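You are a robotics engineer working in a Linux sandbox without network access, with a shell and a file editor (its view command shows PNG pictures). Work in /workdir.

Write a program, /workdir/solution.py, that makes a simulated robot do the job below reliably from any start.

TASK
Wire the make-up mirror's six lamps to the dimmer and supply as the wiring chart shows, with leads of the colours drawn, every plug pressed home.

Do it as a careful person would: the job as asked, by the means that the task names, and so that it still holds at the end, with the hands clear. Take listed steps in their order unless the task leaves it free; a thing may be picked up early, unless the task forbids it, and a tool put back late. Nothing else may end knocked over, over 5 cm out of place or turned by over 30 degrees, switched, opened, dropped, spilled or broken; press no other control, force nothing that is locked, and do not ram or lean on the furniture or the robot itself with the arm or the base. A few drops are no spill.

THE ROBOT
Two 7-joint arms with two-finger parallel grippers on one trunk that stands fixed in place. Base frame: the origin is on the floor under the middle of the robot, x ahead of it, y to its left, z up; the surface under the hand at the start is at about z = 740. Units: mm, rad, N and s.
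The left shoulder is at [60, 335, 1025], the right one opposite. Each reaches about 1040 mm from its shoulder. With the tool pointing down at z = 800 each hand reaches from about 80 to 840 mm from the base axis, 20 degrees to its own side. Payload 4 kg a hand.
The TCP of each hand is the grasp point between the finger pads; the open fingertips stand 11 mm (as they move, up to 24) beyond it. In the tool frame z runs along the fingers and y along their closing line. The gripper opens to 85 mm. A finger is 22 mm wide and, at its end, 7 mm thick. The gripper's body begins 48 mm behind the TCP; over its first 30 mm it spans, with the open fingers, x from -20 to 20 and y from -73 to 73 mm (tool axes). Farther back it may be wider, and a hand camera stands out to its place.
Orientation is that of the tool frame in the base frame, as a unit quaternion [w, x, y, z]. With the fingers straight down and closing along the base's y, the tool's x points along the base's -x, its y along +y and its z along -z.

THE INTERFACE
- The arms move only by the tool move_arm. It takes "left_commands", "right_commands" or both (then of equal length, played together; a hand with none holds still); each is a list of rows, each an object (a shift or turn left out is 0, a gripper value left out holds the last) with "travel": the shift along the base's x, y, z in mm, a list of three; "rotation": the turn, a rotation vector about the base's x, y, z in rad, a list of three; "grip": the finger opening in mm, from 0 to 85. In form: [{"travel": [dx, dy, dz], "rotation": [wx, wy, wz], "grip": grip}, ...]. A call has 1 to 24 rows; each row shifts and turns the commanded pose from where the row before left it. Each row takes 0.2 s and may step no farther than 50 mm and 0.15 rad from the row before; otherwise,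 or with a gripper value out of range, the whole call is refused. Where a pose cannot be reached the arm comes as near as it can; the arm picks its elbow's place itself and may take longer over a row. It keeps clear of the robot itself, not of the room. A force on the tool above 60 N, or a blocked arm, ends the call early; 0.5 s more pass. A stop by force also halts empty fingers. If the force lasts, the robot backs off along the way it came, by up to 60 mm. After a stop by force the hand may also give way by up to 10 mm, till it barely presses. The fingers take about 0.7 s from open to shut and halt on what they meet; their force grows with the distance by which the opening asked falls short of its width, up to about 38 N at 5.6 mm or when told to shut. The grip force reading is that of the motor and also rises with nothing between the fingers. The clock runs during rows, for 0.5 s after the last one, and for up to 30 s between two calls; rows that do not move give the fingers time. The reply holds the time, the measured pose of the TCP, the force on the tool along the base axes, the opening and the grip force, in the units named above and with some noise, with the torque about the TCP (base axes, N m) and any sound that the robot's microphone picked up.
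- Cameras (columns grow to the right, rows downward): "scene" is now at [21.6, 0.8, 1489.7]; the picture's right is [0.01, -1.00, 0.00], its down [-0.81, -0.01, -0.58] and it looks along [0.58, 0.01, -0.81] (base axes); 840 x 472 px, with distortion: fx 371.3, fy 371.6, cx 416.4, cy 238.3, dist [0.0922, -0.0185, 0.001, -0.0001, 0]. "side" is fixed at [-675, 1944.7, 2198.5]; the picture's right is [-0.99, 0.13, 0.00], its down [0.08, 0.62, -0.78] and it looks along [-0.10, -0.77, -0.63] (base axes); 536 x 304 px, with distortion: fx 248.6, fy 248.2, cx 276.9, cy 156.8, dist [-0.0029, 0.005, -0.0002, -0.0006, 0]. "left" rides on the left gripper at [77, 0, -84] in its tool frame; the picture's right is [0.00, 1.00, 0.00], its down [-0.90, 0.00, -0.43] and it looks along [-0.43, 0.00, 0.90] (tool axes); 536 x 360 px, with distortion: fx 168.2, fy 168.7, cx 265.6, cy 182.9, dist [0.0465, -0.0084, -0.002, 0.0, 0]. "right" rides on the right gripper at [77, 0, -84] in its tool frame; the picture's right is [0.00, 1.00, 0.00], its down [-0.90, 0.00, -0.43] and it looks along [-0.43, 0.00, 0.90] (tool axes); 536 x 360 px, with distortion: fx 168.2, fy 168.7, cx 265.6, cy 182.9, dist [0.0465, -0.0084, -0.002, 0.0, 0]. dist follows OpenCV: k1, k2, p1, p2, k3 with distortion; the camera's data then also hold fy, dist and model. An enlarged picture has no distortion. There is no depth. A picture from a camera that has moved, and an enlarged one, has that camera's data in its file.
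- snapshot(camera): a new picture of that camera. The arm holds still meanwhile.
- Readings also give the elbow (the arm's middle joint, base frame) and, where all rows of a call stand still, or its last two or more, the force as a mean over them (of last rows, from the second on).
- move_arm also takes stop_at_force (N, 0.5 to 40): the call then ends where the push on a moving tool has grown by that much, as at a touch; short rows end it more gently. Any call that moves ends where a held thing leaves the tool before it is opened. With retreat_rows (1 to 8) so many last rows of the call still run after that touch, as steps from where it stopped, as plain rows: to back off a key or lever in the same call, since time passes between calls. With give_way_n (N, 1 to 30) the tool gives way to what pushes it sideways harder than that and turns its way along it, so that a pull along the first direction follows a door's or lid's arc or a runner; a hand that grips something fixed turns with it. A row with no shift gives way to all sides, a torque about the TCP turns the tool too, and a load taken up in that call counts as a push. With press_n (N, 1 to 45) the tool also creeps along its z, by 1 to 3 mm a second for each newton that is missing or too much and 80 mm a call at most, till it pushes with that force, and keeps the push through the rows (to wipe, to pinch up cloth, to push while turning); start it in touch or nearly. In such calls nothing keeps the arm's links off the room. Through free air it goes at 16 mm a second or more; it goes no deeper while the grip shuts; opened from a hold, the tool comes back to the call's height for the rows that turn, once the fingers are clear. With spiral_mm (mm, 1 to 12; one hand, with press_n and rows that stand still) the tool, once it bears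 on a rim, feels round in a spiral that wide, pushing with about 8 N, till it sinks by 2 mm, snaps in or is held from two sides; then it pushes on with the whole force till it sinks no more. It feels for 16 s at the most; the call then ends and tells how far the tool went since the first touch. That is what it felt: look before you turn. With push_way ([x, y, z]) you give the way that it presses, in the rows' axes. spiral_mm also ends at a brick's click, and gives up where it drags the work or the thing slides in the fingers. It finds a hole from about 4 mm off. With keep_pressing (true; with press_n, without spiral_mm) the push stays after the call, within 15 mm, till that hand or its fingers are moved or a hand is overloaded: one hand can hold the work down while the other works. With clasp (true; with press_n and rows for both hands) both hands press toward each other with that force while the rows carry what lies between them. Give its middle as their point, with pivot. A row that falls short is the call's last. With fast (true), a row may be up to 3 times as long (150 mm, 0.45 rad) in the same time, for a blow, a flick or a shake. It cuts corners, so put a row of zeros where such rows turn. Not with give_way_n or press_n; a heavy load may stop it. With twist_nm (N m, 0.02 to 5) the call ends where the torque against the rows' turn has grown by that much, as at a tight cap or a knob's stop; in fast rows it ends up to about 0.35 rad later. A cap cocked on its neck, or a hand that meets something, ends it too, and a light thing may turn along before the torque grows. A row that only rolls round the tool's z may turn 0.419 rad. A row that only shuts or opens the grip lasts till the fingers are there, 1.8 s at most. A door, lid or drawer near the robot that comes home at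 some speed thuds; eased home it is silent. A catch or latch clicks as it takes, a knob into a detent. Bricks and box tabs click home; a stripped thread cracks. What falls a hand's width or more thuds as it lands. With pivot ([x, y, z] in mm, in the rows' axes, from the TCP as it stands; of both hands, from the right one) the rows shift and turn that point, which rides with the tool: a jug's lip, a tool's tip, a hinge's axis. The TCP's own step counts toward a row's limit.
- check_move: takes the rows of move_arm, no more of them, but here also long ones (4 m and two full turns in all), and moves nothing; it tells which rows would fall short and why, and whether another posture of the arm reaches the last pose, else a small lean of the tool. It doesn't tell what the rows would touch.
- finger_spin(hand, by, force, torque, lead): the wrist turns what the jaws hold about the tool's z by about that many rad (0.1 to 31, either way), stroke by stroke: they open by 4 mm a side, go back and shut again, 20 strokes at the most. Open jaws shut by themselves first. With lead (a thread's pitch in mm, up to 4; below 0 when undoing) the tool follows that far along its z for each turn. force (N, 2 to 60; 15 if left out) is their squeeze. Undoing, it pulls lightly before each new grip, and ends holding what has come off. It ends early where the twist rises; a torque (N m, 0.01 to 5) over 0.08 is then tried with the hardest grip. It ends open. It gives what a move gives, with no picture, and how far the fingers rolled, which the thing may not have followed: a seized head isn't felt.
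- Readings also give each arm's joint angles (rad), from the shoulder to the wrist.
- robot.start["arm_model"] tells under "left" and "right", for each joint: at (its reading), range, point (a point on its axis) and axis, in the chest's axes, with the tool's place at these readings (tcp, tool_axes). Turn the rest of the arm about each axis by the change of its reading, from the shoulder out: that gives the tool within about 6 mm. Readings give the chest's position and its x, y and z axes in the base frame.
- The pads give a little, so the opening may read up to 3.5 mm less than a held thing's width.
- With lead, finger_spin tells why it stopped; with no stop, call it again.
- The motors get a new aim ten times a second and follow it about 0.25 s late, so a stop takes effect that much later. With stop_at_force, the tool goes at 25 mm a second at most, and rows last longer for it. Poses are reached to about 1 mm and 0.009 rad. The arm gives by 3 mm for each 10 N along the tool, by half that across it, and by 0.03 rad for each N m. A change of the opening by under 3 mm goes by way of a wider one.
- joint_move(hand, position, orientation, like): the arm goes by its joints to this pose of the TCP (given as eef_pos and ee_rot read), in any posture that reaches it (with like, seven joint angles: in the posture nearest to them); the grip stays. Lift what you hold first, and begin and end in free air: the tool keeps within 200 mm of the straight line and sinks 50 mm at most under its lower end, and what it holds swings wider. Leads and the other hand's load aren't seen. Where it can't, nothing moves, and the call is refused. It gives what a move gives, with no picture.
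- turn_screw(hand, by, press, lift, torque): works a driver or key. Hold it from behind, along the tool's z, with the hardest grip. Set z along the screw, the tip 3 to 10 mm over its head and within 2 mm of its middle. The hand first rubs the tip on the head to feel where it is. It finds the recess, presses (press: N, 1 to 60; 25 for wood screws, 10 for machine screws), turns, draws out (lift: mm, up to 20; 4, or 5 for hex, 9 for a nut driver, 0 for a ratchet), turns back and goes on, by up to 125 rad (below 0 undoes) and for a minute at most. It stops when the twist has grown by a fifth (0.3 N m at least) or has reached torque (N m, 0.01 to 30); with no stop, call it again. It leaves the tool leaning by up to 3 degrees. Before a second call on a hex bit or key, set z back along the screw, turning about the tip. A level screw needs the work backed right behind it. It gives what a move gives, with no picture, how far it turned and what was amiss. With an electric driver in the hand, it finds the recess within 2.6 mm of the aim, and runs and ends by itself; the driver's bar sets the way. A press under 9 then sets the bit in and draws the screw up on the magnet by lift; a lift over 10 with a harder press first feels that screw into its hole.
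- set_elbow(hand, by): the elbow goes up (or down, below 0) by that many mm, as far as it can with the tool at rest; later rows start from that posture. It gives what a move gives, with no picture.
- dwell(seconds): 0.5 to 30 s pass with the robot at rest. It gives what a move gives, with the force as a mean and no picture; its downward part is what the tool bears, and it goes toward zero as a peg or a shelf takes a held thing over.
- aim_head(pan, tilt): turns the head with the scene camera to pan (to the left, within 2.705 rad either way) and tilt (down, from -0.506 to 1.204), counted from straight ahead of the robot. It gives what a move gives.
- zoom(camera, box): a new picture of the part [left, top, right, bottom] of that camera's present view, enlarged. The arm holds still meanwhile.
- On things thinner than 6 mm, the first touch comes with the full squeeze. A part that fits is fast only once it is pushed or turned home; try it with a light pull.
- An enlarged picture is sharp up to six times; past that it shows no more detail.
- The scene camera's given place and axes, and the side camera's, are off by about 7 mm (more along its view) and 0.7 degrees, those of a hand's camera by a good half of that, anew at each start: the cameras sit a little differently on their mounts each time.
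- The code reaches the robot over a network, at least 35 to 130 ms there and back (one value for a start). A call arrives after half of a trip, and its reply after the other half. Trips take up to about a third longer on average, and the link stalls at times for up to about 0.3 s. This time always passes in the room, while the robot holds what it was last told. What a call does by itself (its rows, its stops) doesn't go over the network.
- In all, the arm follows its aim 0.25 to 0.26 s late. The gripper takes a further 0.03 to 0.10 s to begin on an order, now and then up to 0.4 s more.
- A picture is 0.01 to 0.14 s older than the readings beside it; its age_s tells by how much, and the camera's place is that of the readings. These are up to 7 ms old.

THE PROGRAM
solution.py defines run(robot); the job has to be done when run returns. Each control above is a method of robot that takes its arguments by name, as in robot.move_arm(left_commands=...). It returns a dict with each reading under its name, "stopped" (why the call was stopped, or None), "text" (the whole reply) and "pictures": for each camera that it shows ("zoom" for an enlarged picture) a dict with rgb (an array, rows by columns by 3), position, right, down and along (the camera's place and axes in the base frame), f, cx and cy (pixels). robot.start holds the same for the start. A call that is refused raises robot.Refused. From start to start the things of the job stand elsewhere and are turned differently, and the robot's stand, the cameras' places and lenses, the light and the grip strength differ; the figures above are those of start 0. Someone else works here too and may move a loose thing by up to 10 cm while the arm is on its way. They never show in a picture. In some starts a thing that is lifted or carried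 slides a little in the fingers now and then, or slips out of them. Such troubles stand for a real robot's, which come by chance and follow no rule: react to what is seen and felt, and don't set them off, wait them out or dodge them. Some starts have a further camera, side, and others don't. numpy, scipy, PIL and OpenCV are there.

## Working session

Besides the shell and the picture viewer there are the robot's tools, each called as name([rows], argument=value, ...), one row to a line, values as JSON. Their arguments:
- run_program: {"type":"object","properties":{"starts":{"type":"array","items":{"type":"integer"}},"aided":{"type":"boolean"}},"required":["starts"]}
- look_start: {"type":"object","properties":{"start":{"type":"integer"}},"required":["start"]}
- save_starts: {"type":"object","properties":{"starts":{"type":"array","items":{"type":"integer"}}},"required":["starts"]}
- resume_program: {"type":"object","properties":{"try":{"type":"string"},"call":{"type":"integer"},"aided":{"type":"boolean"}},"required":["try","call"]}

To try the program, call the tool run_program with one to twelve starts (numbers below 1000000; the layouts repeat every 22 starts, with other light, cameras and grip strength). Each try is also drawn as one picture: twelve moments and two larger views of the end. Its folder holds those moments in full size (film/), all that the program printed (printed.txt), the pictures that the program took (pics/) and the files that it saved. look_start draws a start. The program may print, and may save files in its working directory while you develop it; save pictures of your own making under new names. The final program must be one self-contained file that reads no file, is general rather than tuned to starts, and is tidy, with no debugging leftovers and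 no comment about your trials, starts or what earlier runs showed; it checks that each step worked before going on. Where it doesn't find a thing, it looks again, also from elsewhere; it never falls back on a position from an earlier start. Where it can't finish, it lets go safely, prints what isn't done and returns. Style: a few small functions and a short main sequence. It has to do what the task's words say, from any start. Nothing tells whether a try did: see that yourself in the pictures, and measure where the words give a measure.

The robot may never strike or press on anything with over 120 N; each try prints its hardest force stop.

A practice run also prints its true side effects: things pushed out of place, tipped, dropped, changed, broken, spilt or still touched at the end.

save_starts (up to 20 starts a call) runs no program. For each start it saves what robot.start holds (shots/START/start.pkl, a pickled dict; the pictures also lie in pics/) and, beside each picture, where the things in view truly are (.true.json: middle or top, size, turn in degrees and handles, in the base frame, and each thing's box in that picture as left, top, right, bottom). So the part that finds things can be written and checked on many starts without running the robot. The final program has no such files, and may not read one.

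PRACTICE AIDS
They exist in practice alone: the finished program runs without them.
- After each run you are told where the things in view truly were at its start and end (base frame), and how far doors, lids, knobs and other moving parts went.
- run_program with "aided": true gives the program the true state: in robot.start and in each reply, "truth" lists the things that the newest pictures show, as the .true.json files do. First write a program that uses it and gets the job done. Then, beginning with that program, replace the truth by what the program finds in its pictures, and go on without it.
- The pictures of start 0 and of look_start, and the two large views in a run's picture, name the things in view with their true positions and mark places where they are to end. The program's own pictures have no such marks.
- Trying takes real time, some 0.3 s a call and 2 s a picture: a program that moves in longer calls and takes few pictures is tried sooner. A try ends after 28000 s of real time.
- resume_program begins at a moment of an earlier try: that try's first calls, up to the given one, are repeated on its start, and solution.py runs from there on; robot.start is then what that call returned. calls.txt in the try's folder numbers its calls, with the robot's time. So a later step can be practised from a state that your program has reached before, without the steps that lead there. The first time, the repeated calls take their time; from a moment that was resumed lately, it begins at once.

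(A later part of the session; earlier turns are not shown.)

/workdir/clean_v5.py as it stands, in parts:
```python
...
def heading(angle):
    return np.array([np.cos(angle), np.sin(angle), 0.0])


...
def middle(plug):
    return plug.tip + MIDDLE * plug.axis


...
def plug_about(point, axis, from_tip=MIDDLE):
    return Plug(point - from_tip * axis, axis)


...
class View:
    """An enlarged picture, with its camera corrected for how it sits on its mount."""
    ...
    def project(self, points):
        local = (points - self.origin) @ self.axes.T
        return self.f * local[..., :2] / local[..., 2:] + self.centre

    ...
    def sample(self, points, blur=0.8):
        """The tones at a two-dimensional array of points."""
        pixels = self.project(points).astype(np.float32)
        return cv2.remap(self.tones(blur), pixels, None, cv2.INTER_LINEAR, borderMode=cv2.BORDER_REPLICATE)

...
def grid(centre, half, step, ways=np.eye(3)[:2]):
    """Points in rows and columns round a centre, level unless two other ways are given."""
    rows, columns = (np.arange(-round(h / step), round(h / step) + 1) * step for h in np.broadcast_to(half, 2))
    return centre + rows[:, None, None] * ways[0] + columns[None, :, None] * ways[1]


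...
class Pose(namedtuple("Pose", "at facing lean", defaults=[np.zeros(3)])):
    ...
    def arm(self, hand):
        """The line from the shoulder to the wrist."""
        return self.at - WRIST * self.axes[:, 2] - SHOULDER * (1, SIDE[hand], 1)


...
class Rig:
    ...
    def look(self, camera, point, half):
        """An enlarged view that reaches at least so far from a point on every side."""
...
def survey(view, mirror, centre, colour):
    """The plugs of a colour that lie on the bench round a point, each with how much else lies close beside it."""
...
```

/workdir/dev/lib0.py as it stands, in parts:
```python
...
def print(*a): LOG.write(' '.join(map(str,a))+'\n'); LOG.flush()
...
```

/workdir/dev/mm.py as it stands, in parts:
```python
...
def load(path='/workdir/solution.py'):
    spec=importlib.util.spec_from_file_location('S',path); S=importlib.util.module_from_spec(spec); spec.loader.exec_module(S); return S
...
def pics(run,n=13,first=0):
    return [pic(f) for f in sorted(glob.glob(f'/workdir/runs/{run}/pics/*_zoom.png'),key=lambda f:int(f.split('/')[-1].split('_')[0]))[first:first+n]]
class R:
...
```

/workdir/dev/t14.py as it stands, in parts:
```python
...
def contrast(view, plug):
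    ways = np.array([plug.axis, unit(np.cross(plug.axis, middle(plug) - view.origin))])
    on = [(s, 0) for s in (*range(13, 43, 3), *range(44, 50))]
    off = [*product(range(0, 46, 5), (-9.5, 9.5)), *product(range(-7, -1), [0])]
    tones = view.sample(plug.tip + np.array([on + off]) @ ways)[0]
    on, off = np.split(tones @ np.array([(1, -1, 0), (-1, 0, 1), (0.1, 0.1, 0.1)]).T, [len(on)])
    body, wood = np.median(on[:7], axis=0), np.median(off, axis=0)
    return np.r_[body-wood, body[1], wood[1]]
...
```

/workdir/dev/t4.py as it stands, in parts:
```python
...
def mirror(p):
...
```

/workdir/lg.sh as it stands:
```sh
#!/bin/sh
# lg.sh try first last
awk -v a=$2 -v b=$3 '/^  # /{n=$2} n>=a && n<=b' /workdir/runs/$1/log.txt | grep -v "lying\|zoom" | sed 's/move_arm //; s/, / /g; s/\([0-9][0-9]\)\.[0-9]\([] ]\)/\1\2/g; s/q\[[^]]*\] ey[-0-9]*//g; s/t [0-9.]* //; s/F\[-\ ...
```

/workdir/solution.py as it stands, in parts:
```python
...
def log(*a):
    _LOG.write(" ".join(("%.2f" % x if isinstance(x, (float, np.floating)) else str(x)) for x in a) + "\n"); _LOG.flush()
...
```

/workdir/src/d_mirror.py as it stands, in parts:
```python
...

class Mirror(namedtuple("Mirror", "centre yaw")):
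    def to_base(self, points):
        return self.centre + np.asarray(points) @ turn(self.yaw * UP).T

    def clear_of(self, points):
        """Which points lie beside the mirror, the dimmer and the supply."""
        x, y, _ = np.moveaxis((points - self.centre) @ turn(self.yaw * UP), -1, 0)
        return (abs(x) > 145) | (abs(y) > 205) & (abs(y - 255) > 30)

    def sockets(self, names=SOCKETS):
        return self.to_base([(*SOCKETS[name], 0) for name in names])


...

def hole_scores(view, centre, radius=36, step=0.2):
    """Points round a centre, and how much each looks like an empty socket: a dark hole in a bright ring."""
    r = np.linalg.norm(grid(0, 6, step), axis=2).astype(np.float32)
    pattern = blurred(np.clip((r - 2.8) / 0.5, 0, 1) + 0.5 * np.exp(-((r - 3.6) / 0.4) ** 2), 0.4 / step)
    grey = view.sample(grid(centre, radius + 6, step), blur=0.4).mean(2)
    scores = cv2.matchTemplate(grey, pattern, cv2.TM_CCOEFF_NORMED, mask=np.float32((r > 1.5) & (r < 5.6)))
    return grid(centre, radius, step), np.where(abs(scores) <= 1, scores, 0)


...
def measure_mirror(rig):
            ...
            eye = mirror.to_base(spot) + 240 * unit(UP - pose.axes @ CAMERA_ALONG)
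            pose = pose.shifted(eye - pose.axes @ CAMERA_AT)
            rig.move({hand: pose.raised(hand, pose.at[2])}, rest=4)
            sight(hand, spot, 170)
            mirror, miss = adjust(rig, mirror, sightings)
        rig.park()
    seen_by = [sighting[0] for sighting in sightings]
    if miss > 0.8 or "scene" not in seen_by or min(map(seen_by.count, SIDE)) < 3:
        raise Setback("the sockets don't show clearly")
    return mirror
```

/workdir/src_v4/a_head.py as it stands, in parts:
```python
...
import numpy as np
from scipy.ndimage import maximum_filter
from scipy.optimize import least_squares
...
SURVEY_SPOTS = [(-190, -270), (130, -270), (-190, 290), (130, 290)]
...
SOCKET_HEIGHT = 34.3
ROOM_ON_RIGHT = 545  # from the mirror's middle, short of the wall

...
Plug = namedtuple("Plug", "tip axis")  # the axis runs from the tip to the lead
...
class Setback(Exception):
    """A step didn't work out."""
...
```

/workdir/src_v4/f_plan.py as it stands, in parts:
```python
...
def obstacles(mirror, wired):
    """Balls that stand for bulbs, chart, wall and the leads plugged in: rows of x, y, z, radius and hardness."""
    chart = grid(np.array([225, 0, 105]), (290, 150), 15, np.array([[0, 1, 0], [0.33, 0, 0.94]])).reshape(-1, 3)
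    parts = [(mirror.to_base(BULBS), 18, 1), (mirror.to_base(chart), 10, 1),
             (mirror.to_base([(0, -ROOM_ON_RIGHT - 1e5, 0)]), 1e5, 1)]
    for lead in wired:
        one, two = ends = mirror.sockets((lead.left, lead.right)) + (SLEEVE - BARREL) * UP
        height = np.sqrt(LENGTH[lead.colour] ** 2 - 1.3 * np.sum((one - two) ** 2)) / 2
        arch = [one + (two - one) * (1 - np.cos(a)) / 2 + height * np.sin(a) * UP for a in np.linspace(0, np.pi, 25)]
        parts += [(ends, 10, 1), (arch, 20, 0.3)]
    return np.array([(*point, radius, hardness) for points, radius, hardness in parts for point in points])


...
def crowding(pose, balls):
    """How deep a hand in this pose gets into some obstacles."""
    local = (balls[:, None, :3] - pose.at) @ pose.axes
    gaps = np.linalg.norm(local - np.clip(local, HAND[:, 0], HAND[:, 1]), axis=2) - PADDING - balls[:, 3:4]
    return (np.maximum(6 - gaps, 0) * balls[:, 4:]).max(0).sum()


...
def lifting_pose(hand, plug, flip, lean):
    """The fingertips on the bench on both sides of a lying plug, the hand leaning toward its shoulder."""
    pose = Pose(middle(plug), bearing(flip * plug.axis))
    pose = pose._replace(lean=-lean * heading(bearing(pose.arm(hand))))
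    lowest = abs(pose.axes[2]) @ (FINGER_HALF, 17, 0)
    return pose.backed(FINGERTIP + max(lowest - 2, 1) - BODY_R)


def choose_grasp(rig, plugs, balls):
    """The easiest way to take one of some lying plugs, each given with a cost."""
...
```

View /workdir/v/a.png

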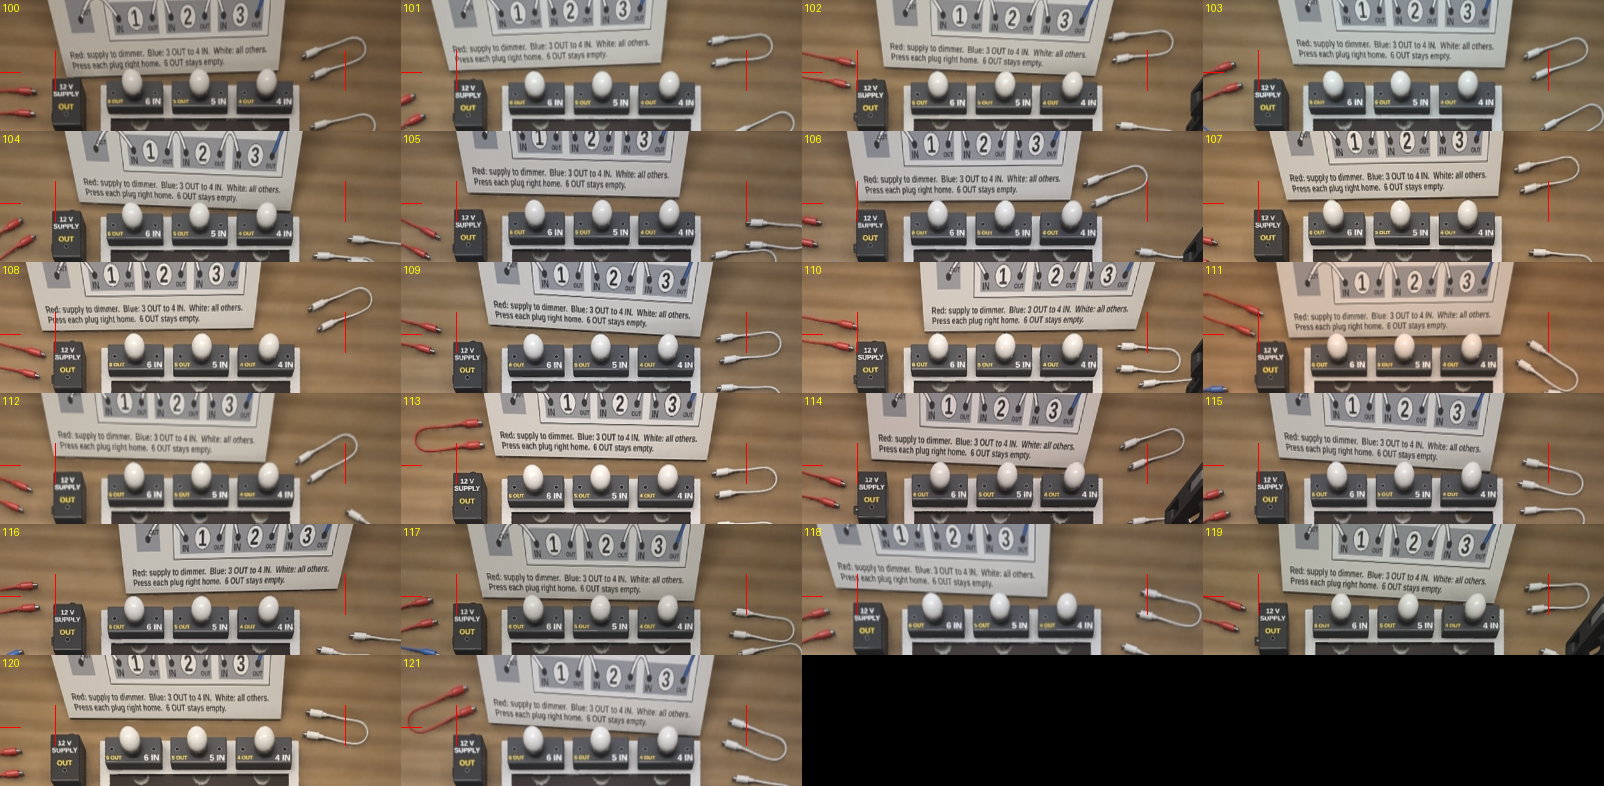

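```bash
cd /workdir && python3 - <<'E'
def edit(p,*pairs):
    s=open(p).read()
    for a,b in pairs:
        assert s.count(a)==1,a
        s=s.replace(a,b)
    open(p,'w').write(s)
edit('src/a_head.py',
("""ROOM_ON_RIGHT = 545""","""CHART_HALF = (215, 150)  # of its width and height; it leans back behind the mirror
CHART_WAYS = np.array([[0, 1, 0], [0.33, 0, 0.94]])
CHART_AT = np.array([225, 0, 105])
ROOM_ON_RIGHT = 545"""))
edit('src/d_mirror.py',
('''class Mirror(namedtuple("Mirror", "centre yaw")):
''','''class Mirror(namedtuple("Mirror", "centre yaw chart", defaults=[None])):
    """The mirror's place and turn, and the middle of the wiring chart in its frame."""

'''),
('''def hole_scores(''','''def find_chart(view, mirror):
    """The middle of the chart, whose lower part shows pale against the wood behind it."""
    strip = grid(CHART_AT - 110 * CHART_WAYS[1], (450, 15), 1, CHART_WAYS)
    paleness = view.sample(mirror.to_base(strip))[..., 2].max(1)
    return CHART_AT + (0, strip[np.convolve(paleness, np.ones(2 * CHART_HALF[0]), "same").argmax(), 0, 1], 0)


def hole_scores('''),
('''        raise Setback("the sockets don't show clearly")
    return mirror
''','''        raise Setback("the sockets don't show clearly")
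    return mirror._replace(chart=find_chart(rig.look("scene", mirror.to_base(CHART_AT), 330), mirror))
'''))
edit('src/f_plan.py',
("""grid(np.array([225, 0, 105]), (290, 150), 15, np.array([[0, 1, 0], [0.33, 0, 0.94]])).reshape(-1, 3)""",
 """grid(mirror.chart, CHART_HALF, 12, CHART_WAYS).reshape(-1, 3)"""))
E
./mk.sh; cd dev; cat > ch2.py <<'E'
from mm import *
import pickle
from PIL import ImageDraw
S=load(); O=load('/workdir/clean_v5.py'); cal=pickle.load(open('cal22.pkl','rb')); tiles=[]
class Rg:
    def empty_hands(s): return ['left','right']
for run in cal:
    P=pics(run,1); m,mounts=S.Mirror(*cal[run][0]),cal[run][1]; v=S.View(P[0],mounts['scene'])
    m=m._replace(chart=S.find_chart(v,m))
    im=Image.fromarray(v.rgb); d=ImageDraw.Draw(im)
    c=[m.chart+a*S.CHART_HALF[0]*S.CHART_WAYS[0]+b*S.CHART_HALF[1]*S.CHART_WAYS[1] for a,b in((1,1),(1,-1),(-1,-1),(-1,1))]
    d.line([tuple(p) for p in v.project(m.to_base(c))],fill=(255,0,0)); x=v.project(m.to_base(m.chart))[0]
    tiles.append(np.array(im.crop((int(x)-200,0,int(x)+200,170))))
    t=json.load(open(f'../shots/{int(run[-3:])%22}/pics/000_scene.true.json'))['things']
    pl=[S.plug_about(np.array(x['centre']),S.heading(0)) for x in t if 'plug' in x['name']]; leads=[x for x in t if 'lead' in x['name']]
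    raw=[x for x in t if 'plug' in x['name']]; out=[]
    if len(raw)!=14: continue
    for k in range(7):
        ps=[]
        for x in raw[2*k:2*k+2]:
            a=S.heading(np.radians(x['yaw']+90)); a*=np.sign(a@(np.array(leads[k]['centre'])-x['centre'])); ps.append((S.plug_about(np.array(x['centre']),a),0))
        g=S.choose_grasp(Rg(),ps,S.obstacles(m,[])); o=O.choose_grasp(Rg(),ps,O.obstacles(m,[]))
        if o.lean or g.lean: p=S.lifting_pose(*g); out.append(f"{leads[k]['name'][:3]} {np.degrees(o.lean):.0f}->{np.degrees(g.lean):.0f} f{g.flip} crowd {S.crowding(p,S.obstacles(m,[])):.0f} reach {np.linalg.norm(p.arm(g.hand)):.0f}")
    print(run[-3:],m.chart[1],out)
while len(tiles)%4: tiles.append(tiles[0]*0)
Image.fromarray(np.vstack([np.hstack(tiles[i:i+4]) for i in range(0,len(tiles),4)])).save('../v/a.png')
E
python3 ch2.py
```

```text
1055 solution.py
```

View /workdir/v/a.png

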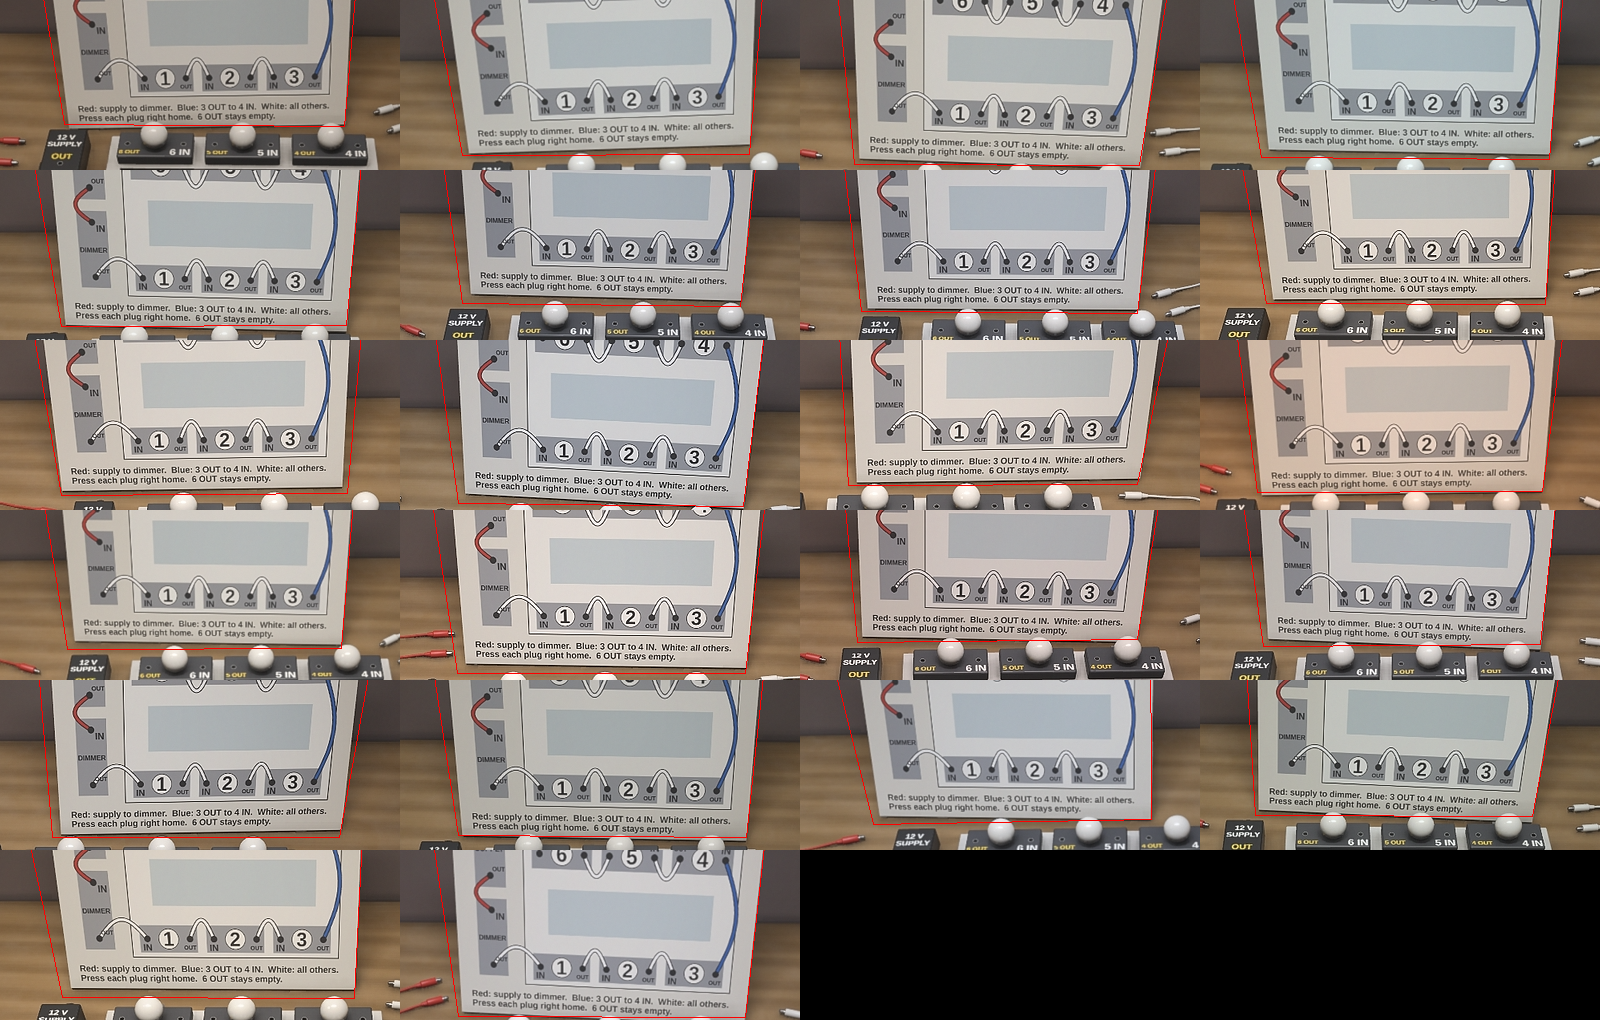

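```bash
cd /workdir; sed -i 's/CHART_HALF = (215, 150)/CHART_HALF = (210, 150)/' src/a_head.py; sed -i 's/CHART_HALF, 12, CHART_WAYS/CHART_HALF, 15, CHART_WAYS/' src/f_plan.py; ./mk.sh; cd dev; cat > ch3.py <<'E'
from mm import *
import pickle,os
S=load(); O=load('/workdir/clean_v5.py'); cal=pickle.load(open('cal22.pkl','rb'))
found=pickle.load(open('found22.pkl','rb')) if os.path.exists('found22.pkl') else {}
class Rg:
    def empty_hands(s): return ['left','right']
for run in cal:
    m,mounts=S.Mirror(*cal[run][0]),cal[run][1]; r=run
    if run[-3:] in('112','120'): r='047'+run[3:]
    P=pics(r,17); m=m._replace(chart=S.find_chart(S.View(P[0],mounts['scene']),m)); out=[]
    for k,col in ((1,'white'),(3,'red')):
        if (run,k) not in found:
            spot=m.to_base((*S.SURVEY_SPOTS[k],S.BODY_R-S.SOCKET_HEIGHT))
            found[run,k]=[(tuple(p),c) for p,c in S.survey(S.View(P[13+k],mounts['scene']),m,spot,col)]
        ps=sorted([(S.Plug(*p),100*c) for p,c in found[run,k]],key=lambda x:-S.middle(x[0])[0])[:2]
        g=S.choose_grasp(Rg(),ps,S.obstacles(m,[])); o=O.choose_grasp(Rg(),ps,O.obstacles(m,[]))
        p=S.lifting_pose(*g)
        if o.lean or np.any(g.lean): out.append(f"{col} {np.degrees(o.lean):.0f}->{np.degrees(g.lean).round()} f{g.flip} crowd {S.crowding(p,S.obstacles(m,[])):.0f} reach {np.linalg.norm(p.arm(g.hand)):.0f}")
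    print(run[-3:],m.chart[1],out)
pickle.dump(found,open('found22.pkl','wb'))
E
python3 ch3.py
```

```text
1055 solution.py
100 58.0 ['white 22->12.0 f1 crowd 0 reach 699']
101 94.0 ['white 16->4.0 f1 crowd 0 reach 710']
102 25.0 ['white 22->4.0 f1 crowd 0 reach 716', 'red 8->8.0 f1 crowd 0 reach 695']
103 9.0 ['white 22->4.0 f1 crowd 0 reach 698', 'red 4->4.0 f1 crowd 0 reach 705']
104 29.0 []
105 56.0 ['white 4->4.0 f1 crowd 0 reach 697']
106 76.0 ['white 22->12.0 f1 crowd 0 reach 696']
107 23.0 ['white 22->16.0 f1 crowd 0 reach 712']
108 106.0 ['white 16->4.0 f1 crowd 0 reach 709']
109 12.0 ['red 4->4.0 f1 crowd 0 reach 701']
110 -53.0 ['red 8->4.0 f1 crowd 0 reach 714']
111 19.0 ['red 4->4.0 f1 crowd 0 reach 695']
112 81.0 ['white 16->8.0 f1 crowd 0 reach 695']
113 1.0 ['red 22->16.0 f1 crowd 0 reach 661']
114 49.0 ['white 22->8.0 f1 crowd 0 reach 718']
115 35.0 ['white 4->4.0 f1 crowd 0 reach 701']
116 -59.0 ['red 4->4.0 f1 crowd 0 reach 708']
117 26.0 []
118 119.0 ['white 4->4.0 f1 crowd 0 reach 709']
119 28.0 ['white 12->4.0 f1 crowd 0 reach 715']
120 51.0 ['white 22->4.0 f1 crowd 0 reach 696']
121 11.0 ['white 8->0.0 f1 crowd 0 reach 681', 'red 22->8.0 f1 crowd 1 reach 697']
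```

```bash
cd /workdir; ./lg.sh 047_start112 218 236 150; echo; ./lg.sh 047_start112 296 326 150; ls runs/047_start112/*.pkl | grep -i "hang.*\(22[6-9]\|23[0-2]\|30[3-8]\)\|\(22[6-9]\|23[0-2]\|30[3-8]\).*hang"; ls runs/047_start114/*.pkl | grep "40[2-9]"; cat dev/raw.py
```

```text
 hanging [-0.52 1.32 0.04] [0.15 0.14 0.98] 0.75 0.72 gap 0
 # 220 L [385 12 880] w11 
 # 221 L [396 71 980] w11 R [397 -85 1058] w10 
 # 222 L [396 96 1033] w11 R [395 -81 952] w10 
 # 223 R [396 -93 948] w10 {'stop_at_force': 3} 
 # 224 R [397 -93 948] w69 
 # 225 R [396 -134 967] w69 
 # 226 R [396 -134 966] w69 
 # 227 L [396 52 1033] w11 R [436 -119 912] w69 
 # 228 R [415 -58 881] w69 
 hanging [-16.18 26 12.77] [ 0.11 -0.51 0.85] 0.32 0.42 gap 0
MISS
 # 231 R [415 -58 881] w69 
 # 232 L [441 23 1032] w11 R [436 -120 912] w69 
 # 233 R [415 -59 880] w69 
 hanging [1.9 4.88 8.82] [-0.25 0.02 0.97] 0.63 0.67 gap 0
 # 236 R [399 2.5 891] w69 

 # 296 L [397 133 1001] w70 
 # 297 L [396 173 1020] w70 
 # 298 L [396 173 1020] w70 
 # 299 L [435 120 911] w70 R [396 -50 1137] w10 
 # 300 L [415 59 883] w70 
 hanging [ 7.93 -54.36 3.95] [-0.1 0.53 0.84] 0.56 0.43 gap 0
 # 303 L [410 -39 878] w70 
 # 304 L [409 -38 880] w70 
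 hanging [-21.23 38 5.94] [-0.56 -0.81 0.16] 0.31 0.34 gap 0
MISS
 # 307 L [409 -38 880] w70 
 # 308 L [435 121 912] w70 R [442 -24 1134] w10 
 # 309 L [416 58 881] w70 
 hanging [ 1.84 -5.86 -5.28] [-0.27 0.07 0.96] 0.74 0.66 gap 0
 # 312 L [400 -1.9 876] w70 
 # 313 L [400 0.2 877] w70 
 hanging [ 0.19 -7.06 0.36] [-0.27 0.04 0.96] 0.72 0.62 gap 0
 # 316 L [399 -7.2 877] w70 
 hanging [ 0.21 -7.32 0.37] [-0.28 -0.01 0.96] 0.67 0.56 gap 0
 # 319 L [400 -15 877] w70 
 hanging [ 1.31 -10.08 0.63] [-0.29 -0.01 0.96] 0.68 0.63 gap 0
 # 322 L [402 -24 878] w70 
 hanging [ 2.44 -8.47 0.16] [-0.27 0.01 0.96] 0.69 0.58 gap 0
MISS
 # 325 L [399 470 1020] w70 
from v import *
ims=[];lab=[]
cols,width=int(sys.argv[1]),int(sys.argv[2])
for f in sys.argv[3:]:
    vs,rest=unkeep(f)
    for v in vs: ims.append(v.rgb[:,:,::-1].copy()); lab.append(f.split('start')[-1][:-4])
mont(ims,cols,'/workdir/v/a.png',width,lab)
```

```bash
cd /workdir; cat > dev/cp.py <<'E'
import sys,glob
from PIL import Image,ImageDraw
# cp.py cols width run:call,call ...
cols,W=int(sys.argv[1]),int(sys.argv[2]); H=W*2//3; ims=[]
for a in sys.argv[3:]:
    run,cs=a.split(':'); fs=sorted(glob.glob(f'/workdir/runs/{run}/pics/*_zoom.png'),key=lambda f:int(f.split('/')[-1].split('_')[0]))
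    z=[int(l.split()[0]) for l in open(f'/workdir/runs/{run}/calls.txt') if 'zoom' in l]
    for c in map(int,cs.split(',')):
        im=Image.open(fs[z.index(c)]).convert('RGB'); im.thumbnail((W,H)); ImageDraw.Draw(im).text((2,2),f'{run[-3:]} {c}',fill=(255,255,0)); ims.append(im)
sh=Image.new('RGB',(W*cols,H*-(-len(ims)//cols)))
for k,im in enumerate(ims): sh.paste(im,(k%cols*W,k//cols*H))
sh.save('/workdir/v/a.png')
E
python3 dev/cp.py 4 380 047_start112:229,230,301,302,320,321 047_start114:402,403,407,408
```

```text
(no output)
```

View /workdir/v/a.png

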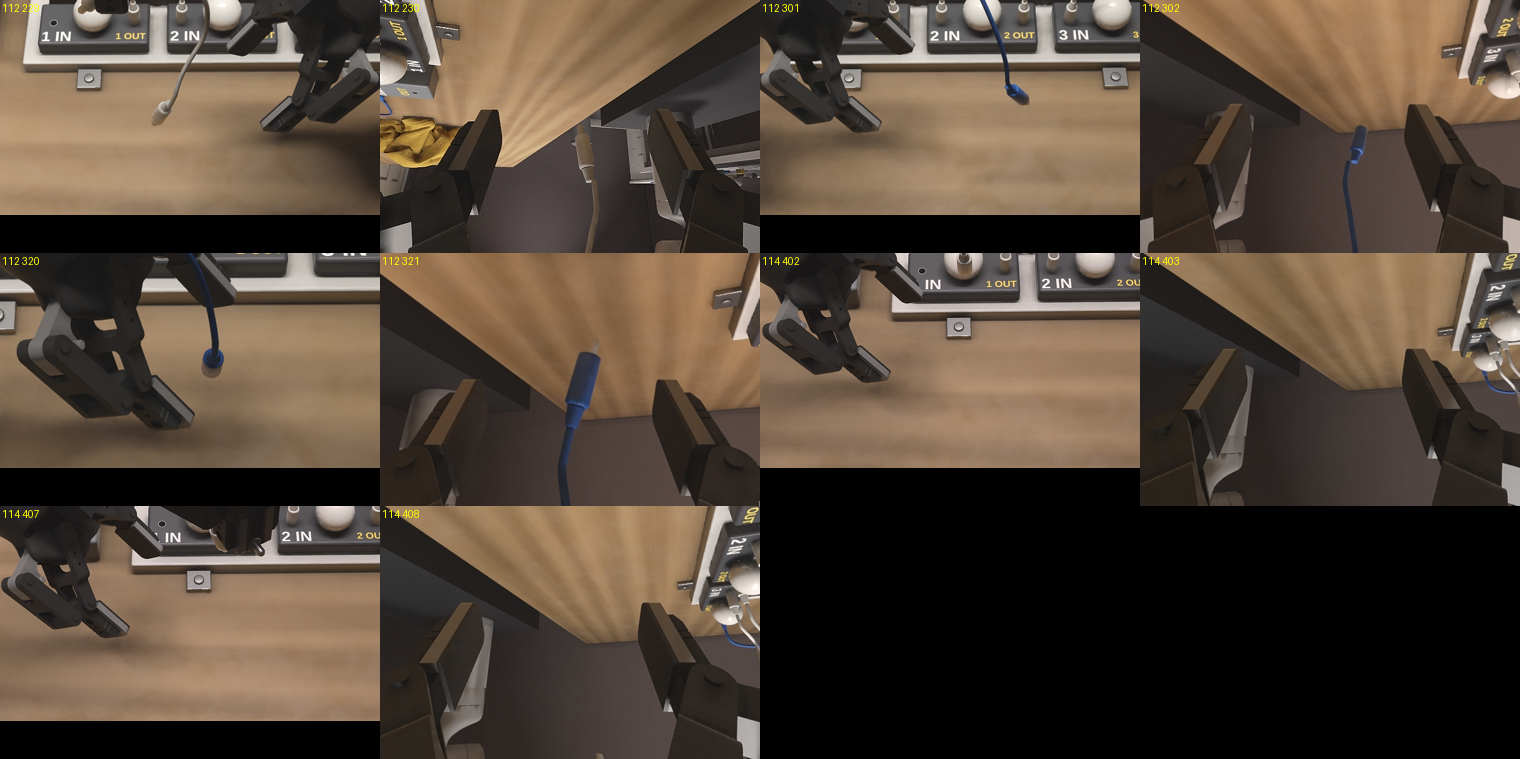

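```bash
cd /workdir && python3 - <<'E'
def edit(p,*pairs):
    s=open(p).read()
    for a,b in pairs:
        assert s.count(a)==1,a
        s=s.replace(a,b)
    open(p,'w').write(s)
edit('src/d_mirror.py',
('''    return CHART_AT + (0, strip[np.convolve(paleness, np.ones(2 * CHART_HALF[0]), "same").argmax(), 0, 1], 0)
''','''    contrast = uniform_filter(paleness - paleness.mean(), 2 * CHART_HALF[0], mode="constant")
    log("   chart", contrast.max())  # DEV
    if contrast.max() < 0.08:
        raise Setback("the chart doesn't show")
    return CHART_AT + strip[contrast.argmax(), 0] * (0, 1, 0)
'''))
edit('src/a_head.py',("import maximum_filter","import maximum_filter, uniform_filter"),
('''CHART_HALF = (210, 150)  # of its width and height; it leans back behind the mirror
CHART_WAYS = np.array([[0, 1, 0], [0.33, 0, 0.94]])
CHART_AT = np.array([225, 0, 105])
''','''CHART_AT, CHART_HALF = np.array([225, 0, 105]), (210, 150)  # it stands behind the mirror, more or less to one side
CHART_WAYS = np.array([[0, 1, 0], [0.33, 0, 0.94]])  # across it and up it
'''))
E
./mk.sh; cd dev; python3 - <<'E'
from mm import *
import pickle
S=load(); cal=pickle.load(open('cal22.pkl','rb')); u=S.uniform_filter
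def spy(*a,**k):
    r=u(*a,**k); print(round(float(r.max()),2),end=':'); return r
S.uniform_filter=spy
for run in cal:
    print(S.find_chart(S.View(pics(run,1)[0],cal[run][1]['scene']),S.Mirror(*cal[run][0]))[1],end='  ')
E
cd ..; echo; awk 'length>120' solution.py | wc -l; grep -n "DEV\|[^.]log(\|keep(\|open(\|pickle" solution.py; grep -n "#" solution.py | cut -c1-150 | grep -v -- "-----"; cp solution.py clean_v6.py; cp -r src src_v6
```

```text
1057 solution.py
0.32:58.0  0.3:94.0  0.28:25.0  0.29:9.0  0.39:29.0  0.36:56.0  0.3:76.0  0.28:23.0  0.3:106.0  0.37:12.0  0.33:-53.0  0.39:19.0  0.32:81.0  0.36:1.0  0.31:49.0  0.38:35.0  0.34:-59.0  0.39:26.0  0.37:119.0  0.39:28.0  0.34:51.0  0.38:11.0  
0
29:Lead = namedtuple("Lead", "colour left right")  # with the socket that each hand serves
32:         Lead("white", "dimmer OUT", "1 IN")]  # in an order that leaves the hands and arms most room
34:OVER_LEADS, HANDOVER_HEIGHT = 120, 85  # above the sockets
35:ROUNDS, ATTEMPTS = 3, 2  # over the chart, and at each lead in a round
36:PATIENCE, MOST_STEPS = 4, 20  # the setbacks or steps that end an attempt
38:BENCH = np.array([620.0, 0.0, 740.0])  # about the middle of what the head sees of it
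40:CHART_AT, CHART_HALF = np.array([225, 0, 105]), (210, 150)  # it stands behind the mirror, more or less to one side
41:CHART_WAYS = np.array([[0, 1, 0], [0.33, 0, 0.94]])  # across it and up it
42:ROOM_ON_RIGHT = 545  # from the mirror's middle, short of the wall
44:# A plug, measured from its tip: barrel, body, then the lead's tapering sleeve.
48:DIP = 3.0  # how far its round tip goes into a socket before it has to be pushed
50:# The robot. Places on a hand are in its tool frame.
55:HAND = np.array([[(-11, -20, -34), (11, 20, 24)], [(-19, -50, -78), (19, 50, -34)],  # boxes: fingers, their links,
56:                 [(0, 0, -310), (0, 0, -100)], [(60, -13, -101), (94, 13, -67)]])  # the wrist, the camera
57:PADDING = np.array([0, 0, 42, 10])  # round each box; the camera could hook a lead
58:FREE_END = 18.0  # how much of a plug stands out below the fingers that press it in
63:OUTWARD = {"left": 1.25, "right": -1.25}  # the bearings to which the hands lean at the handover
66:Plug = namedtuple("Plug", "tip axis")  # the axis runs from the tip to the lead
67:Hold = namedtuple("Hold", "plug ready")  # a plug in the tool frame; ready if it can be plugged in like that
68:Grasp = namedtuple("Grasp", "hand plug flip lean")  # of a lying plug; flip is 1 with the camera on the lead's side
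69:Target = namedtuple("Target", "name at facing lean")  # a socket, and how a hand gets at it
193:    # A rim: its distance from the tip, its radius, and angles round it that are negative toward the tip.
195:    if plug.axis[2] > 0.5:  # lit from above, the steps of an upright plug are bright rings
280:        self.tried = []  # the lying plugs that a hand has gone for
281:        self.filled = {}  # for each socket with a plug in it, whether that is known to be home
489:        parts.append([0.06 * (values[2] - BENCH[2] - SOCKET_HEIGHT)])  # the head alone can't tell the height
731:    widest = 90 if SOCKETS[name][0] < 0 else 120  # near the robot, leaning toward it would straighten the wrist
806:    for further in np.radians((0, 1, 3, 5)):  # leaning further makes room for a lead that bulges toward the hand
```

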